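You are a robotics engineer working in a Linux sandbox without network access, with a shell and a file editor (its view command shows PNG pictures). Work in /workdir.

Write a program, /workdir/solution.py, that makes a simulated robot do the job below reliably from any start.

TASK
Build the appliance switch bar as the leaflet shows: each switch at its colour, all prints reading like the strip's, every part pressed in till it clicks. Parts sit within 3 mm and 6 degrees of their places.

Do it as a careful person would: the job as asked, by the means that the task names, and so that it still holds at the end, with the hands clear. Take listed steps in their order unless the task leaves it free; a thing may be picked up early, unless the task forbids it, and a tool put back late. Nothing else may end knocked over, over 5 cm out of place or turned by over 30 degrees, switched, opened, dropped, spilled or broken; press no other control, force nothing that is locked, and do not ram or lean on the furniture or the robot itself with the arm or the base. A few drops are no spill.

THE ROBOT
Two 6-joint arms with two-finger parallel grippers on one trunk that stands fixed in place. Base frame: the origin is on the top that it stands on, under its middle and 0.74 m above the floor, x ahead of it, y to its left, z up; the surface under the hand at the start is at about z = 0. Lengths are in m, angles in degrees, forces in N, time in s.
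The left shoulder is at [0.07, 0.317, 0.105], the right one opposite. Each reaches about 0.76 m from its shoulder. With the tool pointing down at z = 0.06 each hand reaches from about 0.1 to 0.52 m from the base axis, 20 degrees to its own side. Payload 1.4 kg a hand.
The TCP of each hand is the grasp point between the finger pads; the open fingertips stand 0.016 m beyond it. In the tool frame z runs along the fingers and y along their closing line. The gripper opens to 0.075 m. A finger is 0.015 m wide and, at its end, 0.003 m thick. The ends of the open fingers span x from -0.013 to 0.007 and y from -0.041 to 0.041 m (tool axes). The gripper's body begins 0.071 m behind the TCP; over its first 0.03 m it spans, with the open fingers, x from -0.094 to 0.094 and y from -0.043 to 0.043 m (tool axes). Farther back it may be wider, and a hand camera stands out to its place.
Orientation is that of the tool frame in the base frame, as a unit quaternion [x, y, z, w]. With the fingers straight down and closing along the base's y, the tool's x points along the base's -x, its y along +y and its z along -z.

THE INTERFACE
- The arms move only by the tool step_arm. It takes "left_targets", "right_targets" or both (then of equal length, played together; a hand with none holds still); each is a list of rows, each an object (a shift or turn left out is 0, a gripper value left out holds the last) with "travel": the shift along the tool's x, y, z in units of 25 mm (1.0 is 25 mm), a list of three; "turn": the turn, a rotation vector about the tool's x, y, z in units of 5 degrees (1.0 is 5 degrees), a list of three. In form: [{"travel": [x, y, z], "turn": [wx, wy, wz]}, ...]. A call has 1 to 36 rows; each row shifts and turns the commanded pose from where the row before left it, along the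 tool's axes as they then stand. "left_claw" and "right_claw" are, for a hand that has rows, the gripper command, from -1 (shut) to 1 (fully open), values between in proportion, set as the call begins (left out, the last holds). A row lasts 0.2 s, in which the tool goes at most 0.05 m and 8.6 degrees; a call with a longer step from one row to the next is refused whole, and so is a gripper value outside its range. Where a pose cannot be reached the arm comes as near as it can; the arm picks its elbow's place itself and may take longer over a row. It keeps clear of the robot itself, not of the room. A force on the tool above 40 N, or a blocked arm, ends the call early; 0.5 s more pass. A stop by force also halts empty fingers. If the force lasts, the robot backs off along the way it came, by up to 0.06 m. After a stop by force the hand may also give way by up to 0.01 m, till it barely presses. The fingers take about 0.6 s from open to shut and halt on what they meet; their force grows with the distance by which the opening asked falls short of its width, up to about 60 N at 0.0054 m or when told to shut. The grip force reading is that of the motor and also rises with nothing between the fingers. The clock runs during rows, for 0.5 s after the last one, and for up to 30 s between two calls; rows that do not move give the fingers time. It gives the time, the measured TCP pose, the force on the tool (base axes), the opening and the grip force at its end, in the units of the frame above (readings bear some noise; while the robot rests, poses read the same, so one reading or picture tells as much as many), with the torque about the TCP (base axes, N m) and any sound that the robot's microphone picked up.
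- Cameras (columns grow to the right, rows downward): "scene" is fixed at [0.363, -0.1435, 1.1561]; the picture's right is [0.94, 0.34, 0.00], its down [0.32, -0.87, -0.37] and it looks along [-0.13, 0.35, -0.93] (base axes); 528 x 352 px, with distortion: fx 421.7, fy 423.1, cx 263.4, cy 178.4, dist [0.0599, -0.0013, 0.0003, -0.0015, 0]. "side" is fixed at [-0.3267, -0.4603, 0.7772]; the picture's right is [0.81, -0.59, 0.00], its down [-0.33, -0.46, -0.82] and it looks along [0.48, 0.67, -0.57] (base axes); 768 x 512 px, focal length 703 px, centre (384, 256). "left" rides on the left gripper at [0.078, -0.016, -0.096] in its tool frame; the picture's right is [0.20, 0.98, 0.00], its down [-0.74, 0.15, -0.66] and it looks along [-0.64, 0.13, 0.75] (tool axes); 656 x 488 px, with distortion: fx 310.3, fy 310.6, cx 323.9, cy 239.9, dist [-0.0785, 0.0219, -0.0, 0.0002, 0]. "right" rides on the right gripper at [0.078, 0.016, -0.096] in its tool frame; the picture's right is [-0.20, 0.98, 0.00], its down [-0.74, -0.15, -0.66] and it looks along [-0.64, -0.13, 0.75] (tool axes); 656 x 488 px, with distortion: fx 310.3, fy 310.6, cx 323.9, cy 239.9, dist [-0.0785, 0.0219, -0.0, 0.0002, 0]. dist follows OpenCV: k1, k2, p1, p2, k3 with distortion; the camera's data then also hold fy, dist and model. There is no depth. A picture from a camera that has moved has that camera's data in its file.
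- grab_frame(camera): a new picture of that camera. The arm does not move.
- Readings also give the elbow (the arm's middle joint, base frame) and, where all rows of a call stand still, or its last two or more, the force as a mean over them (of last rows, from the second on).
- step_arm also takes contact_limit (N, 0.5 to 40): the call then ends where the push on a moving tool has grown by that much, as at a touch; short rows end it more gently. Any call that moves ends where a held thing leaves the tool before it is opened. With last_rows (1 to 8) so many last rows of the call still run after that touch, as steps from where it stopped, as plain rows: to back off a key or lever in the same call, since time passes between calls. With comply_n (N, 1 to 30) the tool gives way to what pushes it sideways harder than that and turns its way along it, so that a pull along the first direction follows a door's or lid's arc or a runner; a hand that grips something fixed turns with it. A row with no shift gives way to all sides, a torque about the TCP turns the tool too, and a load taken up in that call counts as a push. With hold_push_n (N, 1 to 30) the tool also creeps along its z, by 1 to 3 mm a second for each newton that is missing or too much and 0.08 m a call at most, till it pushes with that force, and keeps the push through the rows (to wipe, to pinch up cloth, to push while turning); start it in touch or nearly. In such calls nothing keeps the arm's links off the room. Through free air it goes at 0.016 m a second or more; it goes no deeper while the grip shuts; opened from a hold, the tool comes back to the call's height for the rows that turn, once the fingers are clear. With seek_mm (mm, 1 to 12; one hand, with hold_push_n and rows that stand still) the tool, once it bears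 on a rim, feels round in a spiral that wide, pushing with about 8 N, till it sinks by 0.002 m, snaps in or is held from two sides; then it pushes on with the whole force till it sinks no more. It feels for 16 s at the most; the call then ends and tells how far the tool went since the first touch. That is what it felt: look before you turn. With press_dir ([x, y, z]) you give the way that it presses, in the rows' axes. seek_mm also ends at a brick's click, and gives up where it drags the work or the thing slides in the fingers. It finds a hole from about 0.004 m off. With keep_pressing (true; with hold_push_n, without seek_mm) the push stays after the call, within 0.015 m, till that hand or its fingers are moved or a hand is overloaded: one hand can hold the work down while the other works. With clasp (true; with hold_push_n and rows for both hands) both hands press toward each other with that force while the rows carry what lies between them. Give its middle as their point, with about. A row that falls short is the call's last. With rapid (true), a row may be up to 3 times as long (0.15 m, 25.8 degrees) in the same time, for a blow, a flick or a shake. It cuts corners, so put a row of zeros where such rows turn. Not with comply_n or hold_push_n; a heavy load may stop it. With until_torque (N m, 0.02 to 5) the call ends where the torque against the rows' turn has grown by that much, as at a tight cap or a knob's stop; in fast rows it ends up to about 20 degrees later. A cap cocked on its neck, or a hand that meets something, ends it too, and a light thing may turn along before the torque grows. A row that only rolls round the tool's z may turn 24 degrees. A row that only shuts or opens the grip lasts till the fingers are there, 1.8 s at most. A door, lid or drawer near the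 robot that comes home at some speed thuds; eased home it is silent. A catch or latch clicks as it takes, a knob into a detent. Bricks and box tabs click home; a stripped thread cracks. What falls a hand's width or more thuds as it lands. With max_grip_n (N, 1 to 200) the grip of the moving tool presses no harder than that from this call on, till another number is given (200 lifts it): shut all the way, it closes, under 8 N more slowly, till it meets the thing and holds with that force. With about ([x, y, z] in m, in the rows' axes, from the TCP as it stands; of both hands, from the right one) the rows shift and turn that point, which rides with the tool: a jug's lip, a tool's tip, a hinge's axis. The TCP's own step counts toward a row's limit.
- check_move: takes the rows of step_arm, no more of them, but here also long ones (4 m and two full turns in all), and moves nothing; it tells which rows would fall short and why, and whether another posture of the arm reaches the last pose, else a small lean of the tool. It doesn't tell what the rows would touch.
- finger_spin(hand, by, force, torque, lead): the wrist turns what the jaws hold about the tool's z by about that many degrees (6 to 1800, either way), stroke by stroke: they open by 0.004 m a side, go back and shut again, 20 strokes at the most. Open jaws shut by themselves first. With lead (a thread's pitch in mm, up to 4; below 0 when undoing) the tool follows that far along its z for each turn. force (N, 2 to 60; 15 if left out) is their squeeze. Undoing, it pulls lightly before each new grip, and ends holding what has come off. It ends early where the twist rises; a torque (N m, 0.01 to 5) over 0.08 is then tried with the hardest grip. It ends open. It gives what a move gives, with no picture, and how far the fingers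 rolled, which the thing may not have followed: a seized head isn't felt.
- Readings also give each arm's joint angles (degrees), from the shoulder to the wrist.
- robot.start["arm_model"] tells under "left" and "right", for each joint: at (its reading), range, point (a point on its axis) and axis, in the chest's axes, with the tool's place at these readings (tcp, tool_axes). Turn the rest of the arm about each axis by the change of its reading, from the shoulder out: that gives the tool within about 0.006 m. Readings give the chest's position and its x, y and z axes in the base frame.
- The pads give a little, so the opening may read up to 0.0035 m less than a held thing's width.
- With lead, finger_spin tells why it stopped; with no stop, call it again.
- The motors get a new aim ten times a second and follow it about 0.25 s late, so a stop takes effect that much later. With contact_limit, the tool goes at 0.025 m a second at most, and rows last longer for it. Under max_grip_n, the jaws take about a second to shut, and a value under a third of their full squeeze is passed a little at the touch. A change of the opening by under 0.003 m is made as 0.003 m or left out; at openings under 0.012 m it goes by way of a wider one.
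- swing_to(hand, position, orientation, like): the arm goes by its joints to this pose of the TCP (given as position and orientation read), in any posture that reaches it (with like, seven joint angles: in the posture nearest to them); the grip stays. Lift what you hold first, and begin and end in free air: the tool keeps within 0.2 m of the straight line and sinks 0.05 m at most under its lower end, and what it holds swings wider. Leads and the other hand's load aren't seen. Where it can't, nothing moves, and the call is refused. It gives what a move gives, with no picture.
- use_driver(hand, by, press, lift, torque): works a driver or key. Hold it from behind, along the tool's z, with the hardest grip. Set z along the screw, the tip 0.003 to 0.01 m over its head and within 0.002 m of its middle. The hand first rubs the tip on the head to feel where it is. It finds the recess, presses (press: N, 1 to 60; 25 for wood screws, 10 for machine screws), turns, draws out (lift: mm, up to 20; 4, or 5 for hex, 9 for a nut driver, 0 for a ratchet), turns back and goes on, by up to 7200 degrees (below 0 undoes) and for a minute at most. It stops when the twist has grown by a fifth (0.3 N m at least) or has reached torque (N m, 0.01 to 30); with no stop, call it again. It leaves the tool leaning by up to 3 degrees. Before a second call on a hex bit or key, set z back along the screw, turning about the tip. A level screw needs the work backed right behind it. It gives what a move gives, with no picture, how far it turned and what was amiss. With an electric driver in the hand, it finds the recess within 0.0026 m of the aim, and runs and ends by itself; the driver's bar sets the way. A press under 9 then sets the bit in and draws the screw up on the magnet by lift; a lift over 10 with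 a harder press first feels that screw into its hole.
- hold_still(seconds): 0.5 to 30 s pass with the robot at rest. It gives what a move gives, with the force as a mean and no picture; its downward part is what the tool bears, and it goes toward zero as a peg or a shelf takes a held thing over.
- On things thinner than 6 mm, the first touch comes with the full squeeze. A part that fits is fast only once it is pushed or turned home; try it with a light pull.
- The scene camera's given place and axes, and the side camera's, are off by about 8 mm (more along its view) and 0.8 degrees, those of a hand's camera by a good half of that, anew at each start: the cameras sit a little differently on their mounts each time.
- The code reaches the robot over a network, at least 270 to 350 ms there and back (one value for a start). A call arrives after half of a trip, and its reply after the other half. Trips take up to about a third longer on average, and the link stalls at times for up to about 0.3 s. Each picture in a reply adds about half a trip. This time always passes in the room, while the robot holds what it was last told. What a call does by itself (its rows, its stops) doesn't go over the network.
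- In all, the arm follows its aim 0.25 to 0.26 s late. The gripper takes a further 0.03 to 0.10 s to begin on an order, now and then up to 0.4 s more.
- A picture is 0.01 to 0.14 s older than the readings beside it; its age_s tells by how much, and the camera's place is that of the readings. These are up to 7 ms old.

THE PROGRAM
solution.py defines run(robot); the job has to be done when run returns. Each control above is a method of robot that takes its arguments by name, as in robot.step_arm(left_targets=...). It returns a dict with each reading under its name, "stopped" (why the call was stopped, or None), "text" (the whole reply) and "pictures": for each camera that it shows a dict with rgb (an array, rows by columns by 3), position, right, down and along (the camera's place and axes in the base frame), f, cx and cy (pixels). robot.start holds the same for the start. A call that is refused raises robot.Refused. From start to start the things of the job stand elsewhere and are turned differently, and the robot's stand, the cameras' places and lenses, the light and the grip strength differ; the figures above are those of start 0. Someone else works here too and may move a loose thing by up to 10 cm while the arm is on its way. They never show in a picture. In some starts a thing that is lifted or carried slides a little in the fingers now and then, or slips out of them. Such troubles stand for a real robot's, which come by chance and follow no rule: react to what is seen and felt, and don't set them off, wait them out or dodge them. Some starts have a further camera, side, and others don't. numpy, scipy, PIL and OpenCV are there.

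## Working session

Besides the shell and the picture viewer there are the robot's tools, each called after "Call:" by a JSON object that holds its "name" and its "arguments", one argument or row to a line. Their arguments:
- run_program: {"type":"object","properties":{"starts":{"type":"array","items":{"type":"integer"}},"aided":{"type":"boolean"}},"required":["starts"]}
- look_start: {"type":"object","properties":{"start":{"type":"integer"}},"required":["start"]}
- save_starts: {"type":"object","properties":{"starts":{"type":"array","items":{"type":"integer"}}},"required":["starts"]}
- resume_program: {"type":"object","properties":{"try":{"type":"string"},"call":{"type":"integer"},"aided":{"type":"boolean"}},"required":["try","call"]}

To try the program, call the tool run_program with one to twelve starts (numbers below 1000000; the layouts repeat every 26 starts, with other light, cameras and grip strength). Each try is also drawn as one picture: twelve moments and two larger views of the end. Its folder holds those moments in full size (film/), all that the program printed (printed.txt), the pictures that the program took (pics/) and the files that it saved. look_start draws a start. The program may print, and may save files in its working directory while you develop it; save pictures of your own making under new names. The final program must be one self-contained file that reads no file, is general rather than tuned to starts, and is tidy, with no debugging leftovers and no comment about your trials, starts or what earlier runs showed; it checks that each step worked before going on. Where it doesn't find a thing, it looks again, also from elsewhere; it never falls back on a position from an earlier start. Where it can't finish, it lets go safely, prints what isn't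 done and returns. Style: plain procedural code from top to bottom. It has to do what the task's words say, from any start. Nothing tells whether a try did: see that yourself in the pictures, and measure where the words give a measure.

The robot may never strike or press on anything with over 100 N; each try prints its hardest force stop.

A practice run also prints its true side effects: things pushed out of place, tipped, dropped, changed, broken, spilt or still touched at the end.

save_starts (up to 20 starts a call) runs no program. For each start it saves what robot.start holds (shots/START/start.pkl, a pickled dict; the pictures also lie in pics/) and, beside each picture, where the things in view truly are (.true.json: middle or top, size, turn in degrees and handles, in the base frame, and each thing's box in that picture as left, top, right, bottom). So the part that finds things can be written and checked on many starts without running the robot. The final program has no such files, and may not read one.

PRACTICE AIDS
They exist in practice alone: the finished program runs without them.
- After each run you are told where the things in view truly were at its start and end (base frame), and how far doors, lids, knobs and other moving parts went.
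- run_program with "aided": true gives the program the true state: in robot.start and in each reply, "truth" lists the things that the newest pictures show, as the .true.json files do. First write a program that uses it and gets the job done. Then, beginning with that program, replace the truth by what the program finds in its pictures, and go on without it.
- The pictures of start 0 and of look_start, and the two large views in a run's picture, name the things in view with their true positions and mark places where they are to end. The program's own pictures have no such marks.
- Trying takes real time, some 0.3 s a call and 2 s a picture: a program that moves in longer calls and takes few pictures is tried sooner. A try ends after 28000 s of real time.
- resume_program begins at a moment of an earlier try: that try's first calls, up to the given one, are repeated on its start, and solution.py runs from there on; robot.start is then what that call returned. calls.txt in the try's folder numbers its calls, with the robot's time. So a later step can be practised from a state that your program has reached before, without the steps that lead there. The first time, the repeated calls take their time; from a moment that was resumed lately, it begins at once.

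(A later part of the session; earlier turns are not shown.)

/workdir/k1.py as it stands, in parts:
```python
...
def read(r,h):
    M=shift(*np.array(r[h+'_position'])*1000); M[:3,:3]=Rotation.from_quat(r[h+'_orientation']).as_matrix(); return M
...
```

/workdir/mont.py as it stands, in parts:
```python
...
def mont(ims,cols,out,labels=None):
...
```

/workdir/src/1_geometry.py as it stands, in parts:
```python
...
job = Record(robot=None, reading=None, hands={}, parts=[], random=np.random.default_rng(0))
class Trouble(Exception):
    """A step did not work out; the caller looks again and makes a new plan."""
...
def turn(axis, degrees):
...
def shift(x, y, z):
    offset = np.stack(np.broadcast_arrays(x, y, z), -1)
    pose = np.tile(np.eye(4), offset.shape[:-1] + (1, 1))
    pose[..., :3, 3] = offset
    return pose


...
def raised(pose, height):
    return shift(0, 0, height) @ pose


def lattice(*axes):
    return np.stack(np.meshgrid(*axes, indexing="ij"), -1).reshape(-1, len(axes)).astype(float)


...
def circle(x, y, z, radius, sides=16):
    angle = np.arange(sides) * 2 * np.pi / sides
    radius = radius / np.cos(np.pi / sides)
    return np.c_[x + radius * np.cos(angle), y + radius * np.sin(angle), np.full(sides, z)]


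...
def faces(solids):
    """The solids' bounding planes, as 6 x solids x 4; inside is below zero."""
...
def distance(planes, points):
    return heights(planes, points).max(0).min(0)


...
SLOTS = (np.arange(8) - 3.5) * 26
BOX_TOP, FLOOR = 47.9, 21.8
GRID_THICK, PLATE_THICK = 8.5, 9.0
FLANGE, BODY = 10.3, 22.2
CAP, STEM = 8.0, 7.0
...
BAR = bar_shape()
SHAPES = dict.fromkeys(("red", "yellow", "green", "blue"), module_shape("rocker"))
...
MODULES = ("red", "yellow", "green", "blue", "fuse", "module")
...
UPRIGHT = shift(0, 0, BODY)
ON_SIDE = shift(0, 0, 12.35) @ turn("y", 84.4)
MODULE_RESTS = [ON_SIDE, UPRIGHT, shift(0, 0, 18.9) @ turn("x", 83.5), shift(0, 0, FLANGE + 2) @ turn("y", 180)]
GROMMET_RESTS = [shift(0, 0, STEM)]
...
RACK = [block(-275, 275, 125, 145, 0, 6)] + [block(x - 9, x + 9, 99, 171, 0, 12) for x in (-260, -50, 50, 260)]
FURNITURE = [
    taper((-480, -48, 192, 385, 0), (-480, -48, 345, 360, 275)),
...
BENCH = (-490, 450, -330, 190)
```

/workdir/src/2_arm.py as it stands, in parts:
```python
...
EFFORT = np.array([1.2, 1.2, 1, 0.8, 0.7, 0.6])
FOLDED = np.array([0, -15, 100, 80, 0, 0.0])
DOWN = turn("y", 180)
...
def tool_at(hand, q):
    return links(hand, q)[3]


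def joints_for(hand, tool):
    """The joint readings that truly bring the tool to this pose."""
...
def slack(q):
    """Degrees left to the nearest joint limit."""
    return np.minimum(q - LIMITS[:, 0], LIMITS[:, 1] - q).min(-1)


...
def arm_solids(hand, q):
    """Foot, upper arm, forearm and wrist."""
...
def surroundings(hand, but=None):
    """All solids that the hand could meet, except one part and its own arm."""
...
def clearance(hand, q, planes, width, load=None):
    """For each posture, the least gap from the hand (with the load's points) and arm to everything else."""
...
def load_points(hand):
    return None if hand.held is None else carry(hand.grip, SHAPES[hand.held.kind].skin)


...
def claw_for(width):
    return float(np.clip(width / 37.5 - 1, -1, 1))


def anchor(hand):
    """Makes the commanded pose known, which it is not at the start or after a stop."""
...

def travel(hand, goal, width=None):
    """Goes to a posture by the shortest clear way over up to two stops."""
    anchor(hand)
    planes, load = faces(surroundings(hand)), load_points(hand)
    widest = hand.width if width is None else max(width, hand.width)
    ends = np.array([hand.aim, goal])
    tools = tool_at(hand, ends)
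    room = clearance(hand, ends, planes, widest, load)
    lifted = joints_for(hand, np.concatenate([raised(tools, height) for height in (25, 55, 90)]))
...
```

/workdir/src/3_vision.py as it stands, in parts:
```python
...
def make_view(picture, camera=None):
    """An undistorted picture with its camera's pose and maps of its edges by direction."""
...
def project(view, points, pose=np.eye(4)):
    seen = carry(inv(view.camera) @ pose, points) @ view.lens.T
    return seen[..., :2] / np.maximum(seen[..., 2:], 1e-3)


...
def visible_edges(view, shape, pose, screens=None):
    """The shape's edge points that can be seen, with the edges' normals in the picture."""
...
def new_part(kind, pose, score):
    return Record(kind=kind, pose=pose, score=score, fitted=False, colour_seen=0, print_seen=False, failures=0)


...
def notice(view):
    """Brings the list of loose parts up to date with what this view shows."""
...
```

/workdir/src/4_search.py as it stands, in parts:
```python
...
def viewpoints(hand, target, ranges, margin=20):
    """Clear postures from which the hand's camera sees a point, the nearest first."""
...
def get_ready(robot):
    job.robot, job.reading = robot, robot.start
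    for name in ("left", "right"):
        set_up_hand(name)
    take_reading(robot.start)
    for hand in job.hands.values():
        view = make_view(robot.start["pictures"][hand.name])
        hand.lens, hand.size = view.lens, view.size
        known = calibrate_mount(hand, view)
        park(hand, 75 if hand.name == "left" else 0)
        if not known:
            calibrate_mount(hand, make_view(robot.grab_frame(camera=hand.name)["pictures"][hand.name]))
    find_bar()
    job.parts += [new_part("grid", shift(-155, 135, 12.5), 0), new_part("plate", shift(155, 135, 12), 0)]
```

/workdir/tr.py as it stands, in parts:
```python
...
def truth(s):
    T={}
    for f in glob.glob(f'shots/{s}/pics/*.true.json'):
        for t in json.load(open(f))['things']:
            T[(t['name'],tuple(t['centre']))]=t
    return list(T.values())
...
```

```bash
cd /workdir; cat runs/011_start1/dev.txt; echo; cat runs/011_start5/dev.txt; ls runs/011_start1 runs/011_start1/*/ | head -60; cat tr.py m9.py mont.py dv.py
```

```text
[7 13s v0] look left at [  7.5 -16.  123.7] q [  1. -16. 117.  66.  -3. -13.] placed bias [-0. -0. -0. -0. -0. -0.]
[9 17s v1] look left at [ 15.4  -5.2 158.7] q [ 10. -12. 107.  83.  -1. -80.] placed bias [-0.1 -0.3  0.1 -0.1  0.1 -0.1]
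[11 20s v2] look left at [-51.1 -49.3 146.7] q [ 58. -31. 129.  78.  24. -91.] placed bias [ 0.2 -0.1  0.  -0.  -0.1  0.1]
[13 24s v3] look left at [-56.5  11.2 107. ] q [ 34.  14. 101.  82.  15. -39.] placed bias [ 0.1  0.2  0.1 -0.   0.   0.2]
[13 24s v3] [ 0.1  0.1 -0.2  2.7  0.7  0.5 -0.2  0.5  1.3 -0.2  0.1  0.1 -2.4  8.4 -4.8 -0.2 -0.3  0.1 -1.1  0.2 -0.4  0.1 -0.  -0.   1.2  0.1 -0.4] [  20.4 -210.7  104.9]
[15 28s v4] look left at [-57.1  71.9 179.1] q [12.  5. 86. 75.  1. 12.] placed bias [-0.1  0.3 -0.  -0.   0.   0.1]
[17 34s v5] look left at [-205.8  -46.9  143.6] q [ 59.   6.  93.  79.  -1. -60.] doubt [1.2 1.5 1.3 0.4 0.5 0.4] bias [-0.  0.  0.  0.  0.  0.]
[19 37s v6] look left at [-203.8  -26.2  149.1] q [  57.   -0.   99.   79.   -1. -108.] placed bias [ 0.  -0.2  0.1 -0.1 -0.1 -0. ]
[21 42s v7] look left at [-309.9   77.4  166.4] q [ 46.  24.  65.  63.  -7. -12.] doubt [1.4 1.6 2.3 0.4 0.5 0.4] bias [ 0. -0. -0. -0.  0. -0.]
[23 47s v8] look left at [-390.2 -157.5  166.9] q [ 77.  28.  58.  83. -25. -71.] doubt [1.5 1.8 2.4 0.5 0.5 0.4] bias [ 0.  0. -0.  0.  0. -0.]
[25 57s v9] look left at [ 109.  -117.7  148.7] q [-61. -26. 118.  85.  -1.  59.] placed bias [ 0.5  0.2 -0.8  0.2 -0.1  0.1]
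[25 57s v9] [ 0.   0.1 -0.3  2.9  1.   0.4 -0.   0.4  1.5 -0.2 -0.1  0.2 -1.9  8.9 -5.6 -0.  -0.5  0.1 -1.4  0.4 -0.4  0.1 -0.  -0.   0.5 -0.3 -0.4]
[25 57s v9]    part grid [-155.1  135.    12.2] z [-0. -0.  1.] y [0. 1. 0.] score 0.99 col 0 False 
[25 57s v9]    part plate [155.1 135.5  11.2] z [-0. -0.  1.] y [0. 1. 0.] score 0.85 col 0 False 
[25 57s v9]    part module [ -67.4 -128.6   10.2] z [ 0.1 -1.   0.1] y [1.  0.1 0. ] score 0.79 col 0 False 
[25 57s v9]    part fuse [-198.8  -73.3   10.2] z [0.1 1.  0.1] y [-1.   0.1  0. ] score 0.90 col 342 False 
[25 57s v9]    part fuse [-267.4  -38.3   10.8] z [-0.1 -1.   0.1] y [ 1.  -0.1 -0. ] score 0.80 col 63 False 
[25 57s v9]    part module [-367.5 -147.    12.5] z [-0.9 -0.3  0.1] y [ 0.3 -1.   0. ] score 0.77 col 0 False 
[25 57s v9]    part module [-339.4  -23.7   10.4] z [-1.  -0.   0.1] y [ 0. -1.  0.] score 0.90 col 0 False 
[25 57s v9]    part module [-361.6  163.5    9.9] z [-1.   0.2  0.1] y [-0.2 -1.  -0. ] score 0.86 col 0 False 
[25 57s v9]    part module [319.5   3.2  12.1] z [ 0.8 -0.5  0.1] y [ 0.5  0.8 -0. ] score 0.74 col 0 False 
[25 57s v9]    part module [ 277.8 -181.4   12.1] z [ 0.9 -0.3  0.1] y [0.3 0.9 0. ] score 0.77 col 0 False 
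[25 57s v9]    part grommet [238.4  39.9   6.8] z [0. 0. 1.] y [-0.  1. -0.] score 0.83 col 0 False 
[25 57s v9]    part grommet [213.  -23.6   6.6] z [0. 0. 1.] y [-0.  1. -0.] score 0.81 col 0 False 
[25 57s v9] real time 32 cpu 6

[7 14s v0] look left at [-89.5 -14.  149.7] q [-26.  -9. 106.  71.   1.   5.] placed bias [-0.  0.  0.  0. -0.  0.]
[9 18s v1] look left at [-52.3   9.9 118.7] q [-32.  -1. 106.  71.  12.  74.] placed bias [ 0.1  0.   0.  -0.  -0.1  0. ]
[11 22s v2] look left at [-15.9 -55.  137.9] q [-71. -22. 126.  66. -22. 113.] placed bias [ 0.3  0.  -0.1  0.  -0.1 -0.1]
[13 26s v3] look left at [-70.5 -30.8 138.8] q [-60.  -7. 116.  77. -23.  76.] placed bias [ 0.1  0.5 -0.4  0.3  0.  -0.2]
[13 26s v3] [-0.3  0.2  0.3  1.1 -0.2 -1.5 -0.1 -0.1 -0.1 -0.2  0.  -0.1  1.4  5.4 -1.   0.2 -0.6 -0.6 -1.1  0.2 -0.1 -0.   0.  -0.   0.2  0.5  0.1] [-186.1 -223.1  105. ]
[15 31s v4] look left at [ -97.7 -101.5  144. ] q [-36. -17. 115.  81.   1.  -4.] placed bias [ 0.3 -0.   0.1  0.1  0.2 -0.3]
[17 37s v5] look left at [ -10.3 -115.8  141.7] q [-71. -13. 111.  80.   1.  81.] placed bias [-0.1  0.1 -0.1 -0.1 -0.1  0. ]
[17 37s v5] Traceback (most recent call last):
  File "solution.py", line 1014, in run
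    try: _run(_Spy(robot))
         ~~~~^^^^^^^^^^^^^
  File "solution.py", line 979, in run
    explore(lambda: len(job.parts)>=12)
    ~~~~~~~^^^^^^^^^^^^^^^^^^^^^^^^^^^^
  File "solution.py", line 952, in explore
    travel(hand, choices[np.argmax(gains / (150 + norm((choices - hand.q) * EFFORT, axis=1)))])
    ~~~~~~^^^^^^^^^^^^^^^^^^^^^^^^^^^^^^^^^^^^^^^^^^^^^^^^^^^^^^^^^^^^^^^^^^^^^^^^^^^^^^^^^^^^^
  File "solution.py", line 513, in travel
    raise Trouble("no clear way for the arm")
<run_path>.Trouble: no clear way for the arm

[17 37s v5]    part grid [-155.   135.    12.5] z [0. 0. 1.] y [0. 1. 0.] score 0.00 col 0 False 
[17 37s v5]    part plate [155. 135.  12.] z [0. 0. 1.] y [0. 1. 0.] score 0.00 col 0 False 
[17 37s v5]    part red [  85.  -180.1   10.6] z [-0.9  0.5  0.1] y [-0.5 -0.9  0. ] score 0.79 col 326 False 
[17 37s v5]    part green [ -91.  -159.1   11.2] z [ 1.  -0.   0.1] y [ 0.  1. -0.] score 0.65 col 88 False 
[17 37s v5]    part fuse [-230.9  -24.7   12. ] z [-0.9 -0.4  0.1] y [ 0.4 -0.9  0. ] score 0.91 col 63 False 
[17 37s v5]    part fuse [-83.9 -80.4  12.3] z [-0.2 -1.   0.1] y [ 1.  -0.2 -0. ] score 0.82 col 348 False 
[17 37s v5]    part grommet [  19.7 -138.     6. ] z [ 0. -0.  1.] y [-0.  1.  0.] score 0.91 col 0 False 
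[17 37s v5]    part module [-32.4  80.9  12.1] z [-0.2  1.   0.1] y [-1.  -0.2 -0. ] score 0.85 col 0 False 
[17 37s v5] real time 21 cpu 4
runs/011_start1:
calls.txt
dev.txt
film
film.png
pics
printed.txt
solution.py
views.pkl

runs/011_start1/film/:
00_0s.png
01_5s.png
02_9s.png
03_9s.png
04_17s.png
05_24s.png
06_34s.png
07_42s.png
08_47s.png
09_47s.png
10_57s.png
11_57s.png

runs/011_start1/pics/:
000_left.json
000_left.png
000_right.json
000_right.png
000_scene.json
000_scene.png
000_side.json
000_side.png
006_scene.json
006_scene.png
008_left.json
008_left.png
011_left.json
011_left.png
013_left.json
013_left.png
016_left.json
016_left.png
018_left.json
018_left.png
021_left.json
021_left.png
023_left.json
023_left.png
026_left.json
026_left.png
029_left.json
029_left.png
032_left.json
032_left.png
import json,glob,pickle,numpy as np
def truth(s):
    T={}
    for f in glob.glob(f'shots/{s}/pics/*.true.json'):
        for t in json.load(open(f))['things']:
            T[(t['name'],tuple(t['centre']))]=t
    return list(T.values())
if __name__=='__main__':
  for s in range(26):
    d=pickle.load(open(f'shots/{s}/start.pkl','rb'))
    print('---',s,d['left_position'],d['right_position'],d['chest position'],list(d['pictures']))
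    o=[]
    for t in sorted(truth(s),key=lambda t:t['name']):
        if any(k in t['name'] for k in ('module','grommet','grid','face')):
            o.append(f"{t['name'][:6]}({t['centre'][0]:.3f},{t['centre'][1]:.3f},{t['centre'][2]*1000:.0f} y{t['yaw']:.0f} t{t['tilt']})")
    print(' '.join(o))
from ef import *
from tr import truth
def barT(s):
    sh={5:(0,-.2),8:(0,-.2),17:(0,-.2),14:(-.05,-.15),15:(-.05,-.15)}.get(s,(0,0))
    return T(Rz(-90),(0.285+sh[0],0.31+sh[1],0))
if __name__=='__main__':
  ims=[]
  for s in (11,10,18,16):
    d=pickle.load(open(f'shots/{s}/start.pkl','rb')); ims.append(crop(d['pictures']['side']['rgb'],0,0,768,512,1.25,grid=50))
  mont(ims,2,'v/a.png')
import sys,cv2,numpy as np
def mont(ims,cols,out,labels=None):
    h=max(i.shape[0] for i in ims); w=max(i.shape[1] for i in ims)
    rows=(len(ims)+cols-1)//cols
    M=np.zeros((rows*h,cols*w,3),np.uint8)
    for k,i in enumerate(ims):
        if i.ndim==2: i=cv2.cvtColor(i,cv2.COLOR_GRAY2BGR)
        r,c=divmod(k,cols); M[r*h:r*h+i.shape[0],c*w:c*w+i.shape[1]]=i
        if labels: cv2.putText(M,str(labels[k]),(c*w+4,r*h+16),0,0.55,(0,255,255),2)
    cv2.imwrite(out,M)
from mont import *
from kin0 import *
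def crop(rgb,x0,y0,x1,y1,z,grid=20,gamma=1):
    c=cv2.resize(rgb[y0:y1,x0:x1,::-1],None,fx=z,fy=z,interpolation=cv2.INTER_CUBIC)
    if gamma!=1: c=(255*(c/255.)**gamma).astype(np.uint8)
    if grid:
        for x in range((x0//grid+1)*grid,x1,grid):
            X=int((x-x0+.5)*z); cv2.line(c,(X,0),(X,8),(0,255,255),1); cv2.putText(c,str(x),(X-12,20),0,0.38,(0,255,255),1)
            for y in range((y0//grid+1)*grid,y1,grid): cv2.circle(c,(X,int((y-y0+.5)*z)),1,(255,0,255),-1)
        for y in range((y0//grid+1)*grid,y1,grid):
            Y=int((y-y0+.5)*z); cv2.line(c,(0,Y),(8,Y),(0,255,255),1); cv2.putText(c,str(y),(10,Y+4),0,0.38,(0,255,255),1)
    return c
```

View /workdir/start0/pics/000_side.png

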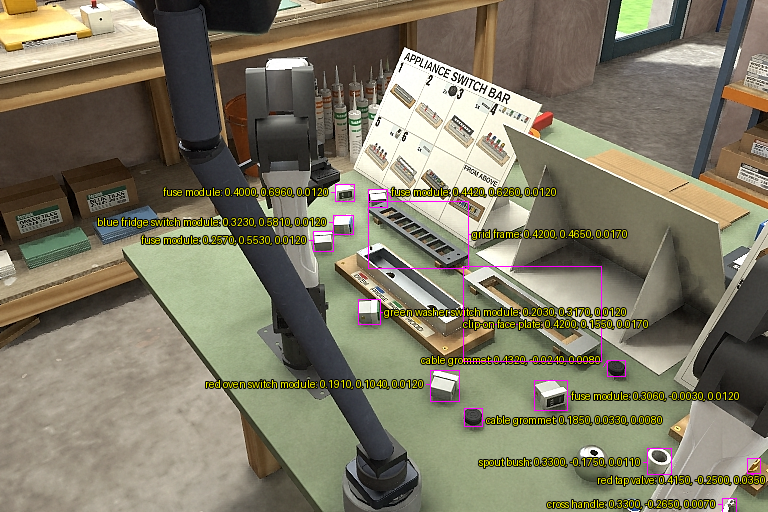

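```bash
cd /workdir; python -c "
from tr import *
for t in truth(0):
    if any(k in t['name'] for k in ('module','grommet','grid','face','box','board','rack','bar')): print(t)
"; cat > pv.py <<'EOF'
import sys,pickle,glob
exec(''.join(open(f).read() for f in sorted(glob.glob('src/[1-9]*.py'))))
from mont import mont
np.set_printoptions(suppress=True,linewidth=200,precision=2)
def load(run):
    return pickle.load(open(glob.glob(f'runs/{run}*/views.pkl')[0],'rb'))
def restore(L,k,parts_from=None):
    e=L[k]; p=dict(e['pic']); p['rgb']=cv2.imdecode(p['rgb'],1)
    v=make_view(p,e['camera']); v.tool=e['tool']; v.placed=e['placed']; v.doubt=e['doubt']; v.screens=e['screens']; v.bias=e['bias']
    job.hands=e['hands']; v.hand=job.hands[e['hand'].name]
    job.parts=L[k if parts_from is None else parts_from]['parts']
    for x,h in zip(job.parts,e['held']):
        if h and parts_from is None: v.hand.held=x
    return v
def draw(v,items,z=1,box=None,dots=True):
    im=np.clip(v.rgb[:,:,::-1],0,255).astype(np.uint8)
    x0,y0,x1,y1=box or (0,0,*v.size)
    im=cv2.resize(im[y0:y1,x0:x1],None,fx=z,fy=z,interpolation=cv2.INTER_CUBIC)
    for shape,pose in items:
        pts,_=visible_edges(v,shape,pose)
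        for x,y in project(v,pts,pose):
            cv2.circle(im,(int(round((x-x0+.5)*z-.5)),int(round((y-y0+.5)*z-.5))),0 if z<3 else 1,(255,0,255),-1)
    return im
def around(v,pt,r):
    x,y=project(v,[pt])[0].astype(int); x=int(np.clip(x,r,v.size[0]-r)); y=int(np.clip(y,r,v.size[1]-r)); return (x-r,y-r,x+r,y+r)
if __name__=='__main__':
    L=load(sys.argv[1]); ims=[]; ks=[int(a) for a in sys.argv[2:]]
    for k in ks:
        v=restore(L,k); items=[(SHAPES[p.kind],v.tool@v.hand.grip if p is v.hand.held else p.pose) for p in job.parts]
        ims.append(draw(v,items+[(BAR,np.eye(4))] if len(ks)<3 else [],1 if len(ks)>1 else 2))
    mont(ims,min(len(ks),2 if len(ks)<5 else 3),'v/a.png',ks)
EOF
OMP_NUM_THREADS=1 python pv.py 011_start1 0 4 5 7 8 9
```

```text
{'name': 'cable grommet', 'centre': [0.185, 0.033, 0.008], 'size': [0.026, 0.026, 0.015], 'yaw': 79.0, 'tilt': 0, 'foot_top_z': [0.0, 0.015]}
{'name': 'cable grommet', 'centre': [0.432, -0.024, 0.008], 'size': [0.026, 0.026, 0.015], 'yaw': 90.0, 'tilt': 0, 'foot_top_z': [0.0, 0.015]}
{'name': 'grid frame', 'centre': [0.42, 0.465, 0.017], 'size': [0.258, 0.054, 0.009], 'yaw': -90.0, 'tilt': 0, 'foot_top_z': [0.012, 0.021], 'box': [94, 296, 329, 356]}
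{'name': 'red oven switch module', 'centre': [0.191, 0.104, 0.012], 'size': [0.025, 0.038, 0.036], 'yaw': -147.0, 'tilt': 85, 'foot_top_z': [-0.002, 0.026]}
{'name': 'blue fridge switch module', 'centre': [0.323, 0.581, 0.012], 'size': [0.025, 0.038, 0.036], 'yaw': 138.0, 'tilt': 85, 'foot_top_z': [-0.002, 0.026], 'box': [309, 265, 356, 313]}
{'name': 'green washer switch module', 'centre': [0.203, 0.317, 0.012], 'size': [0.025, 0.038, 0.036], 'yaw': 142.0, 'tilt': 85, 'foot_top_z': [-0.002, 0.026], 'box': [-11, 82, 41, 162]}
{'name': 'yellow hood switch module', 'centre': [0.181, 0.491, 0.012], 'size': [0.025, 0.038, 0.036], 'yaw': 23.0, 'tilt': 85, 'foot_top_z': [-0.002, 0.026], 'box': [209, 103, 281, 171]}
{'name': 'fuse module', 'centre': [0.257, 0.553, 0.012], 'size': [0.025, 0.038, 0.034], 'yaw': -120.0, 'tilt': 85, 'foot_top_z': [-0.002, 0.026], 'box': [289, 206, 346, 265]}
{'name': 'fuse module', 'centre': [0.4, 0.696, 0.012], 'size': [0.025, 0.038, 0.034], 'yaw': 71.0, 'tilt': 85, 'foot_top_z': [-0.002, 0.026], 'box': [387, 332, 391, 348]}
{'name': 'fuse module', 'centre': [0.306, -0.003, 0.012], 'size': [0.025, 0.038, 0.034], 'yaw': 74.0, 'tilt': 85, 'foot_top_z': [-0.002, 0.026]}
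{'name': 'fuse module', 'centre': [0.442, 0.626, 0.012], 'size': [0.025, 0.038, 0.034], 'yaw': -115.0, 'tilt': 85, 'foot_top_z': [-0.002, 0.026], 'box': [327, 333, 364, 369]}
{'name': 'clip-on face plate', 'centre': [0.42, 0.155, 0.017], 'size': [0.268, 0.058, 0.009], 'yaw': -90.0, 'tilt': 0, 'foot_top_z': [0.012, 0.021], 'box': [-11, 279, 71, 324]}
```

View /workdir/v/a.png

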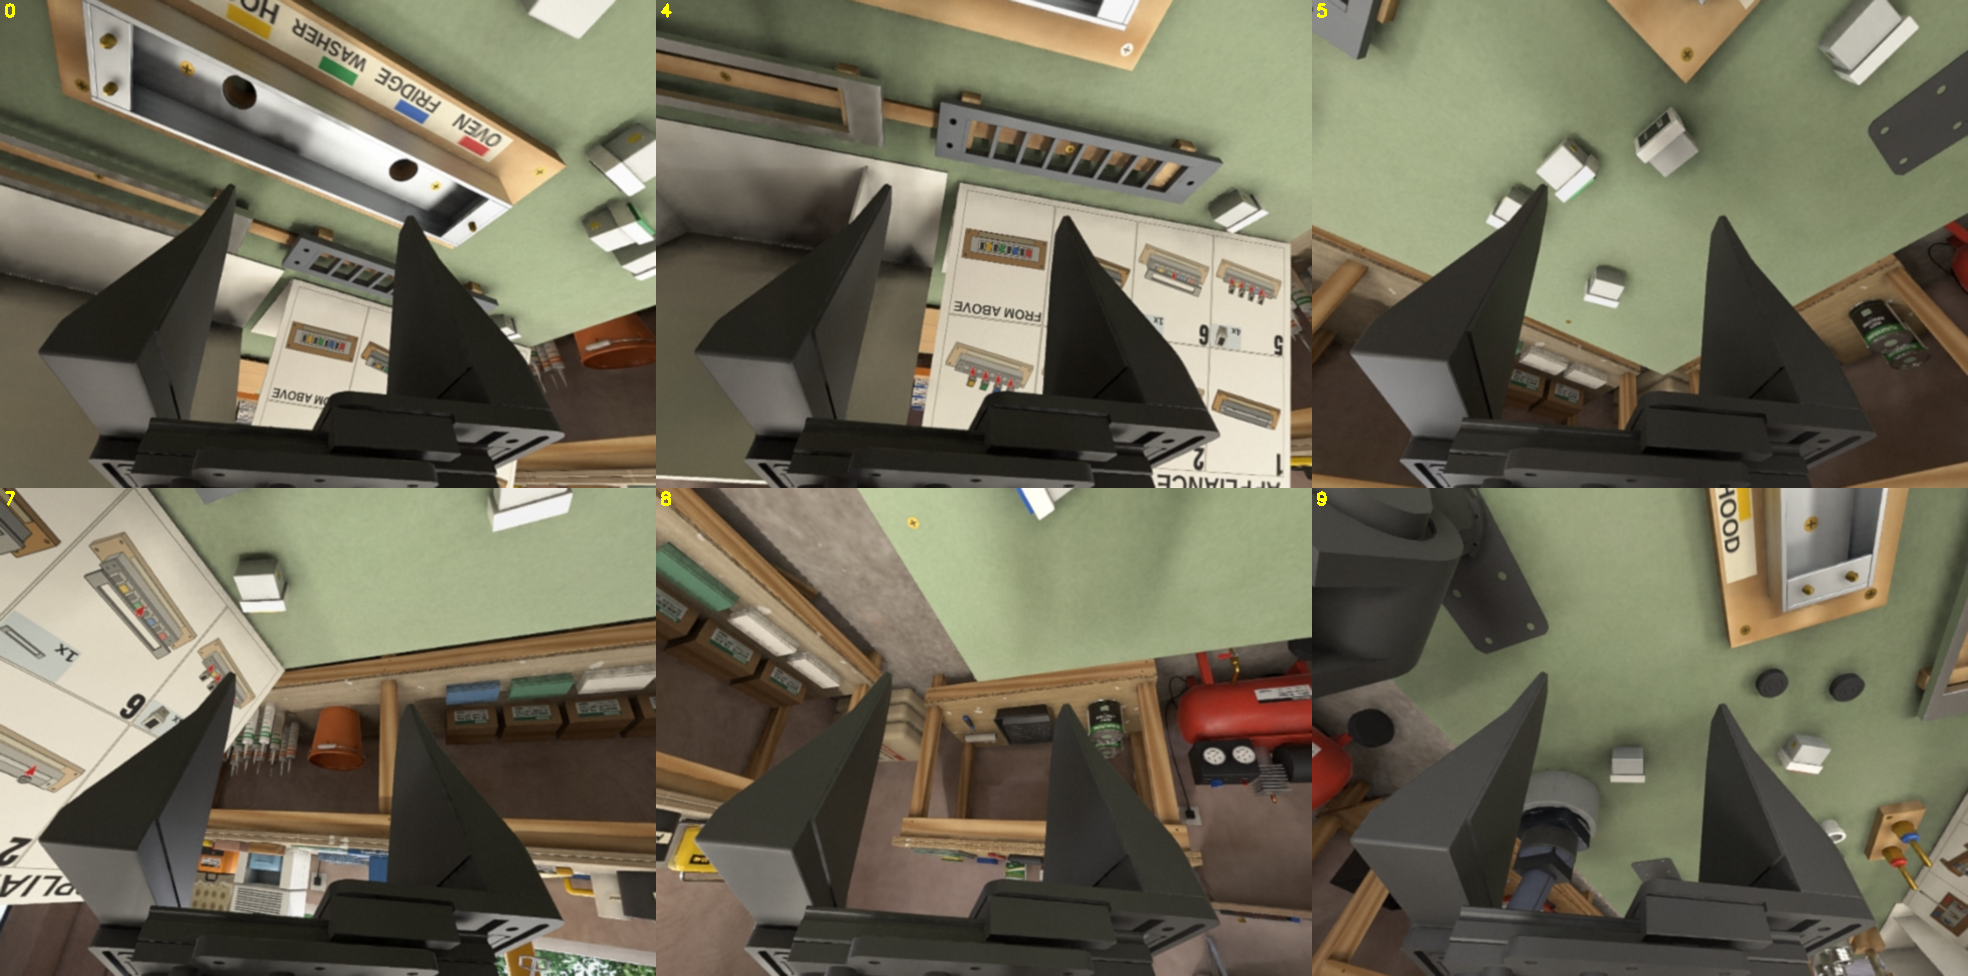

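```bash
cd /workdir; cat > t2.py <<'EOF'
from pv import *
L=load('011_start5'); v=restore(L,5); notice(v); hand=job.hands['left']
for p in job.parts: print(p.kind,p.pose[:3,3])
planes=faces(surroundings(hand))
print(hand.q,hand.aim,clearance(hand,hand.aim[None],planes,75))
for sw in (-71,-50,-30,0,30):
    print(sw,clearance(hand,np.r_[sw,FOLDED[1:5],81][None],planes,75),clearance(hand,np.r_[sw,FOLDED[1:]][None],planes,75), tool_at(hand,np.r_[sw,FOLDED[1:]])[:3,3])
import time
def follow(h,ps,claw=None): print('  route',len(ps))
for target in [(-100,135,20),(-300,0,20),(100,100,20),(200,0,20),(-300,-200,20),(0,135,20)]:
    t=time.time(); Q=viewpoints(hand,target,(240,280)); print(target,len(Q),time.time()-t)
    for q in Q[:60:12]:
        t=time.time()
        try: travel(hand,q)
        except Trouble: print('  FAIL',q,clearance(hand,q[None],planes,75),time.time()-t)
EOF
sed -i 's/^from pv import \*/exec(open("pv.py").read().split("if __name__")[0])/' t2.py; OMP_NUM_THREADS=1 python t2.py
```

```text
grid [-155.   135.    12.5]
plate [155. 135.  12.]
red [  84.95 -180.07   10.6 ]
green [ -90.98 -159.13   11.2 ]
fuse [-230.93  -24.73   11.97]
fuse [-83.94 -80.4   12.35]
grommet [  19.75 -138.02    6.02]
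module [-32.4   80.93  12.1 ]
[-70.73 -12.52 111.39  80.07   1.01  80.77] [-70.72 -12.75 111.14  80.35   0.95  80.83] [31.12]
-71 [25.36] [23.2] [   5.54 -155.14  195.48]
-50 [80.93] [52.52] [-31.59 -89.15 196.58]
-30 [93.06] [52.52] [-86.75 -42.64 197.46]
0 [100.58] [52.52] [-190.56  -14.55  198.23]
30 [131.27] [52.52] [-294.52  -42.13  198.18]
(-100, 135, 20) 47 0.031188488006591797
  route 1
  route 1
  route 2
  route 2
(-300, 0, 20) 90 0.02108168601989746
  route 1
  route 1
  route 1
  route 1
  route 1
(100, 100, 20) 24 0.006739616394042969
  route 1
  route 1
(200, 0, 20) 27 0.0067136287689208984
  route 1
  route 1
  route 1
(-300, -200, 20) 2 0.004677772521972656
  route 1
(0, 135, 20) 29 0.009132862091064453
  route 1
  route 1
  route 2
```

```bash
cd /workdir; cat > t2.py <<'EOF'
exec(open("pv.py").read().split("if __name__")[0])
L=load('011_start5'); v=restore(L,5); notice(v); hand=job.hands['left']
planes=faces(surroundings(hand))
import time
def follow(h,ps,claw=None): pass
for target in [(-100,-250,20),(0,-270,20),(100,-200,20),(200,-150,20),(100,-270,20),(150,-50,20)]:
    t=time.time(); Q=viewpoints(hand,target,(240,280)); print(target,len(Q),time.time()-t)
    for q in Q[:60:6]:
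        t=time.time()
        try: travel(hand,q)
        except Trouble: print('  FAIL',q,clearance(hand,q[None],planes,75),tool_at(hand,q)[:3,3],time.time()-t)
print(hand.stand@inv(hand.foot))
EOF
OMP_NUM_THREADS=1 python t2.py
```

```text
(-100, -250, 20) 0 0.0019538402557373047
(0, -270, 20) 13 0.03549003601074219
(100, -200, 20) 6 0.024985074996948242
(200, -150, 20) 22 0.008829832077026367
  FAIL [-72.58  26.28  67.06  85.14   1.2  -86.01] [35.56] [ 189.6  -149.48  143.96] 0.18397808074951172
(100, -270, 20) 0 0.012912988662719727
(150, -50, 20) 44 0.011631488800048828
[[  -0.02   -1.      0.    114.8 ]
 [   1.     -0.02    0.   -278.1 ]
 [   0.      0.      1.      0.  ]
 [   0.      0.      0.      1.  ]]
```

```bash
cd /workdir; python - <<'EOF'
s=open('src/2_arm.py').read()
i=s.index('def travel(')
s=s[:i]+'''def clear_route(hand, goal, width, margin, extra):
    """The shortest way to a posture over up to two stops that keeps the margin, except near its ends."""
    planes, load = faces(surroundings(hand)), load_points(hand)
    ends = np.array([hand.aim, goal])
    tools = tool_at(hand, ends)
    room = clearance(hand, ends, planes, width, load)
    lifted = joints_for(hand, np.concatenate([raised(tools, height) for height in (25, 55, 90)]))
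    folded = np.where([1, 0, 0, 0, 0, 1], ends, FOLDED)
    stops = np.r_[lifted, folded, (ends + folded) / 2, [(ends.mean(0) + folded.mean(0) * share) / (1 + share) for share in (0.3, 1)]]
    stops = np.r_[stops, stops[job.random.integers(6, len(stops), extra)] + job.random.normal(0, 10 + extra / 8, (extra, 6))]
    stops = np.r_[ends, stops[slack(stops) > 0]]
    checked = {}

    def clear(a, b):
        if (a, b) not in checked:
            q = np.linspace(stops[a], stops[b], int(norm((stops[a] - stops[b]) * EFFORT) / 2.5) + 3)
            away = norm(tool_at(hand, q)[:, None, :3, 3] - tools[:, :3, 3], axis=2)
            needed = np.minimum((room - 1.5 + away / 5).min(1), margin)
            checked[a, b] = (clearance(hand, q, planes, width, load) >= needed).all()
        return checked[a, b]

    between = range(2, len(stops))
    lengths = norm((stops[:, None] - stops) * EFFORT, axis=2) + 10
    routes = [(0, 1)] + [(0, a, 1) for a in between] + [(0, a, b, 1) for a in between for b in between if a != b]
    for route in sorted(routes, key=lambda route: lengths[route[:-1], route[1:]].sum()):
        legs = list(zip(route, route[1:]))
        if all(clear(a, b) for a, b in [legs[0], legs[-1]] + legs):
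            return stops[list(route[1:])]
    return None


def travel(hand, goal, width=None):
    """Goes to a posture by a clear way, and sets the fingers to a width."""
    anchor(hand)
    for margin, extra in ((16, 24), (16, 90), (8, 90)):
        route = clear_route(hand, goal, max(width or 0, hand.width), margin, extra)
        if route is not None:
            return follow(hand, route, claw=None if width is None else claw_for(width))
    raise Trouble("no clear way for the arm")
'''
open('src/2_arm.py','w').write(s)
EOF
OMP_NUM_THREADS=1 python t2.py; cat > t3.py <<'EOF'
exec(open("pv.py").read().split("if __name__")[0])
L=load('011_start1'); ims=[]
v=restore(L,9,9)
for p in job.parts:
    if p.kind=='grommet':
        b=around(v,p.pose[:3,3],30); ims+= [draw(v,[],7,b),draw(v,[(SHAPES['grommet'],p.pose)],7,b)]
L=load('011_start5'); v=restore(L,5); notice(v)
for p in job.parts:
    if p.kind=='grommet':
        b=around(v,p.pose[:3,3],30); ims+= [draw(v,[],7,b),draw(v,[(SHAPES['grommet'],p.pose)],7,b)]
L=load('011_start1'); v=restore(L,0)
for pt in ((117,0,50),(-117,0,50)):
    ims.append(draw(v,[],4,around(v,pt,52)))
mont([(255*(i/255.)**0.6).astype(np.uint8) for i in ims],4,'v/a.png')
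EOF
OMP_NUM_THREADS=1 python t3.py
```

```text
(-100, -250, 20) 0 0.0017104148864746094
(0, -270, 20) 13 0.031126737594604492
(100, -200, 20) 6 0.022320032119750977
(200, -150, 20) 22 0.007802486419677734
(100, -270, 20) 0 0.012677669525146484
(150, -50, 20) 44 0.010138750076293945
[[  -0.02   -1.      0.    114.8 ]
 [   1.     -0.02    0.   -278.1 ]
 [   0.      0.      1.      0.  ]
 [   0.      0.      0.      1.  ]]
```

View /workdir/v/a.png

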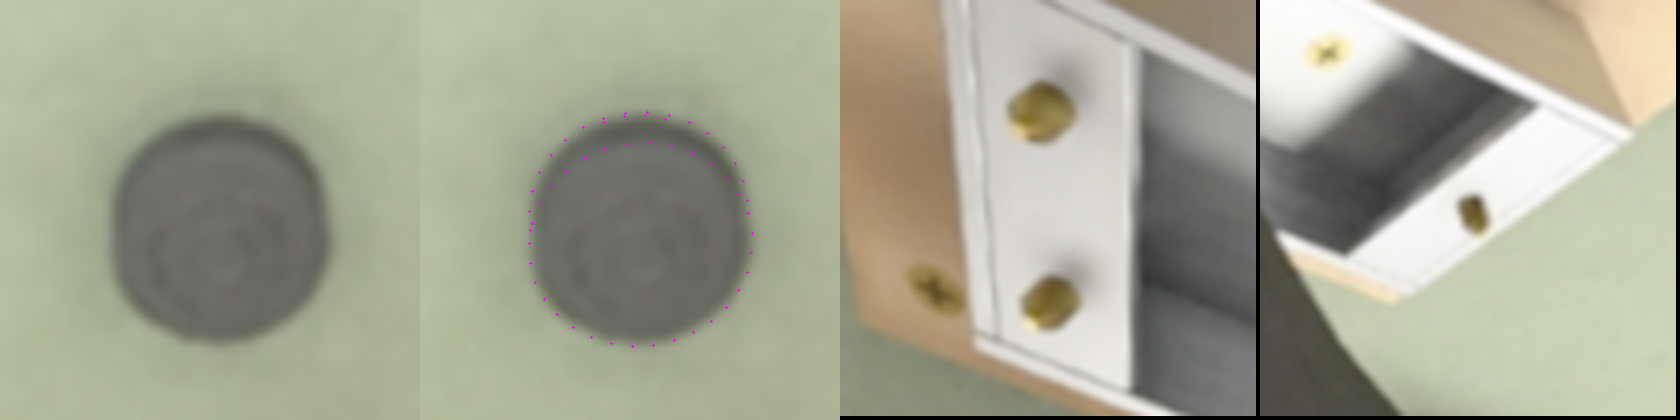

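```bash
cd /workdir; cat > src/5_planning.py <<'EOF'


# ---------------------------------------------------------------- planning a part's way to its seat

HOVER = 45


def grasp_pair(place, tilt, width, cost, pad=(1, 0, 13), play=8):
    """The two grasps that close along the place's y, tilted about it, with the place at this point of the pads."""
    return [Record(tool=place @ turn("y", tilt) @ DOWN @ turn("z", flip) @ inv(shift(*pad)),
                   width=width, opening=min(75, width + 2 * play), cost=cost) for flip in (0, 180)]


def grasps_for(kind):
    if kind == "grommet":
        cap = shift(0, 0, CAP / 2)
        return sum((grasp_pair(cap, tilt, 26, cost, (0.5, 0, 13), 7) for tilt, cost in ((0, 0), (18, 0), (-18, 0))), [])[::2]
    if kind in ("grid", "plate"):
        width = np.ptp(SHAPES[kind].skin[:, 1])
        return sum((grasp_pair(shift(x, 0, 4.5), tilt, width, abs(x) / 8 + abs(tilt) / 8, (0, 0, 9))
                    for x in (0, -30, 30) for tilt in (0, -12, 12, -24, 24)), [])
    flange = shift(0, 0, FLANGE / 2)
    grasps = grasp_pair(flange, 0, 38, 0, (-1, 0, 13)) + grasp_pair(flange @ turn("z", 90), 0, 24.8, 8, (-1, 0, 13))
    grasps += grasp_pair(shift(0, 0, -10), 180, 32.9, 3)
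    for side in (-1, 1):
        for tilt, cost in ((36, 1), (42, 0), (48, 1), (132, 3)):
            grasps += grasp_pair(flange @ shift(4 * side, 0, 0), tilt * side, 38, cost)
        grasps += grasp_pair(flange, 84.4 * side, 38, 0, (1, 0, 12))
        grasps += grasp_pair(flange @ shift(8 * side, 0, 0), 84.4 * side, 38, 3, play=6)
        grasps += grasp_pair(shift(0, 0, -4.8) @ turn("x", 90), 90 * side, 34.8, 6, play=7)
        for tilt in (42, 83.5):
            grasps += grasp_pair(flange @ turn("z", 90) @ shift(10 * side, 0, 0), tilt * side, 24.8, 3)
    return grasps


def hold_costs(hand, tools, opening, planes, lean=54):
    """How awkward it is to take or let go of a part with the tool at these poses; endless where it can't be done."""
    costs = np.full(len(tools), np.inf)
    left = np.flatnonzero((np.abs(tools[:, 2, 1]) < 0.2) & (tools[:, 2, 2] < -np.cos(np.radians(lean))))
    if len(left):
        q, above = joints_for(hand, tools[left]), joints_for(hand, raised(tools[left], HOVER))
        spare = np.minimum(slack(q), slack(above) + 1)
        left, q, above, spare = (values[spare > 1.5] for values in (left, q, above, spare))
    if len(left):
        gap = np.minimum(clearance(hand, q, planes, opening), clearance(hand, above, planes, opening) - 3)
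        costs[left] = np.where(gap > 1.2, 12 / np.maximum(gap, 1) + 8 / spare + np.abs(q[:, 4]) / 60, np.inf)
    return costs


def resting_places(part, seat):
    """Poses on free bench, near the part and its seat, in which it can be set down for a new grasp."""
    if part.kind in ("grid", "plate"):
        return RACK_PLACES[part.kind][None]
    spots = lattice(np.arange(BENCH[0] + 70, BENCH[1] - 40, 20), np.arange(BENCH[2] + 70, BENCH[3], 20), [10])
    hand = job.hands["left"]
    room = distance(faces([*surroundings(hand, part), *arm_solids(hand, hand.q)[:5]]), spots)
    merit = 2.5 * np.minimum(room, 90) - 0.6 * norm(spots - seat[:3, 3], axis=1) - 0.4 * norm(spots - part.pose[:3, 3], axis=1)
    chosen = []
    for spot in spots[room > 45][np.argsort(-merit[room > 45])]:
        if len(chosen) < 9 + 3 * part.failures and all(norm(spot - other) > 65 for other in chosen):
            chosen.append(spot)
    rests = GROMMET_RESTS[:1]
    if part.kind in MODULES:
        now = max((rest @ turn("z", k) for rest in MODULE_RESTS for k in (0, 180)), key=lambda rest: rest[2, :3] @ part.pose[2, :3])
        rests = [UPRIGHT] + [now] * (now[2, 2] < 0.9) + [ON_SIDE] * (now[2, 2] < -0.9)
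    turned = np.concatenate([turn("z", np.arange(0, 360, 20)) @ rest for rest in rests])
    return np.concatenate([shift(x, y, 0) @ turned for x, y, _ in chosen])


def make_plan(part, seat):
    """The poses that the part can be brought to, with the cost of getting from each to the seat."""
    seats = seat @ turn("z", np.arange(0, 360, 90 if part.kind == "grommet" else 360))
    poses = np.r_[seats, resting_places(part, seat)]
    is_seat = np.arange(len(poses)) < len(seats)
    plan = Record(seat=seat, poses=poses, is_seat=is_seat, holds=[])
    for hand in job.hands.values():
        planes = faces(surroundings(hand, part))
        for grasp in grasps_for(part.kind):
            costs = np.r_[hold_costs(hand, seats @ grasp.tool, grasp.width + 6, planes, 26),
                          hold_costs(hand, poses[~is_seat] @ grasp.tool, grasp.opening, planes)]
            plan.holds.append(Record(hand=hand, grasp=grasp, planes=planes, costs=costs + grasp.cost / 2 + 6 * (hand.side < 0)))
    costs = np.array([hold.costs for hold in plan.holds])
    detour = (norm(poses[:, :3, 3] - seat[:3, 3], axis=1) + norm(poses[:, :3, 3] - part.pose[:3, 3], axis=1)) / 150
    plan.to_go = np.where(is_seat, 0, np.inf)
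    for _ in range(4):
        onward = (costs + plan.to_go).min(1)
        plan.to_go = np.where(is_seat, 0, (costs + onward[:, None]).min(0) + detour + 15)
    for hold, cost in zip(plan.holds, onward):
        hold.onward = cost
    return plan


def choose_hold(part, plan):
    """The best hand and grasp for the part as it lies, and the pose of the tool for it."""
    poses = part.pose @ turn("z", np.arange(0, 360, 15 if part.kind == "grommet" else 360))
    options = []
    for hold in plan.holds:
        if np.isfinite(hold.onward):
            costs = hold_costs(hold.hand, poses @ hold.grasp.tool, hold.grasp.opening, hold.planes)
            costs += hold.onward + hold.grasp.cost / 2 + part.failures * job.random.uniform(0, 6, len(poses))
            options.append((costs.min(), hold, poses[costs.argmin()]))
    cost, hold, pose = min(options, key=lambda option: option[0], default=(np.inf, None, None))
    if not np.isfinite(cost):
        raise Trouble("no grasp leads to the seat")
    part.pose = pose
    return hold.hand, hold.grasp


def choose_place(hand, plan, may_fit):
    """The index of the best of the plan's poses for the part as it is held."""
    tools = plan.poses @ inv(hand.grip)
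    planes = faces(surroundings(hand))
    costs = np.r_[hold_costs(hand, tools[plan.is_seat], hand.grasp.width + 6, planes, 30 if may_fit else 0),
                  hold_costs(hand, tools[~plan.is_seat], hand.grasp.opening, planes, 58)]
    costs += np.minimum(plan.to_go, 500) + norm(joints_for(hand, tools) - hand.q, axis=1) / 100
    if not np.isfinite(costs.min()):
        raise Trouble("there is no place for the part as it is held")
    return costs.argmin()
EOF
python - <<'EOF'
s=open('src/1_geometry.py').read()
s=s.replace("FURNITURE = [",'RACK_PLACES = {"grid": shift(-155, 135, 12), "plate": shift(155, 135, 12)}\nFURNITURE = [')
open('src/1_geometry.py','w').write(s)
s=open('src/4_search.py').read()
s=s.replace('[new_part("grid", shift(-155, 135, 12.5), 0), new_part("plate", shift(155, 135, 12), 0)]','[new_part(kind, pose, 0) for kind, pose in RACK_PLACES.items()]')
open('src/4_search.py','w').write(s)
EOF
cat > t4.py <<'EOF'
exec(open("pv.py").read().split("if __name__")[0])
import time
L=load('011_start1'); v=restore(L,9); notice(v)
job.hands['left'].q=np.r_[75,FOLDED[1:]]
def seat_for(p):
    return {'grommet':shift(60,0,FLOOR),'grid':shift(0,0,BOX_TOP),'plate':shift(0,0,BOX_TOP+GRID_THICK)}.get(p.kind,shift(SLOTS[3],0,BOX_TOP+GRID_THICK))
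def desc(g): 
    u=-g.tool[:3,2]; return 'from %s close %s x %s'%(u.round(2),g.tool[:3,1].round(),g.tool[:3,0].round(1))
for p in job.parts:
    print(p.kind,p.pose[:3,3]); old=p.pose
    for k in range(5):
        t=time.time(); plan=make_plan(p,seat_for(p))
        try: h,g=choose_hold(p,plan)
        except Trouble as e: print('   ',e); break
        q0=joints_for(h,p.pose@g.tool); c0=clearance(h,q0[None],faces(surroundings(h,p)),g.opening)
        h.grip=inv(g.tool); h.grasp=g; h.held=p; sv=h.q; h.q=q0
        i=choose_place(h,plan,True); p.pose=plan.poses[i]; q1=joints_for(h,p.pose@g.tool); c1=clearance(h,q1[None],faces(surroundings(h,p)),g.opening); h.held=None; h.q=sv
        print('   ',h.name,desc(g),q0.round(),c0.round(1),'->',p.pose[:3,3].round(),q1.round(),c1.round(1),'%.0f'%plan.to_go[i],'%.1fs'%(time.time()-t))
        if plan.is_seat[i]: break
    p.pose=old
EOF
OMP_NUM_THREADS=1 python t4.py
```

```text
grid [-155.11  135.02   12.22]
    left from [-0. -0.  1.] close [ 0. -1.  0.] x [1. 0. 0.] [ 30.  33.  85.  60.  -1. -59.] [9.7] -> [ 0.  0. 48.] [ 13.  -9. 127.  60.  -1. -76.] [8.8] 0 0.2s
plate [155.05 135.45  11.23]
    left from [ 0.21 -0.    0.98] close [0. 1. 0.] x [-1.   0.   0.2] [-33.  36.  82.  65. -11.  57.] [6.7] -> [ 0.  0. 56.] [-18.  -8. 127.  62. -13.  72.] [11.] 0 0.3s
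module [ -67.43 -128.59   10.15]Traceback (most recent call last):
  File "/workdir/t4.py", line 12, in <module>
    t=time.time(); plan=make_plan(p,seat_for(p))
                        ~~~~~~~~~^^^^^^^^^^^^^^^
  File "<string>", line 1056, in make_plan
  File "<string>", line 1048, in resting_places
TypeError: can't multiply sequence by non-int of type 'numpy.bool'
```

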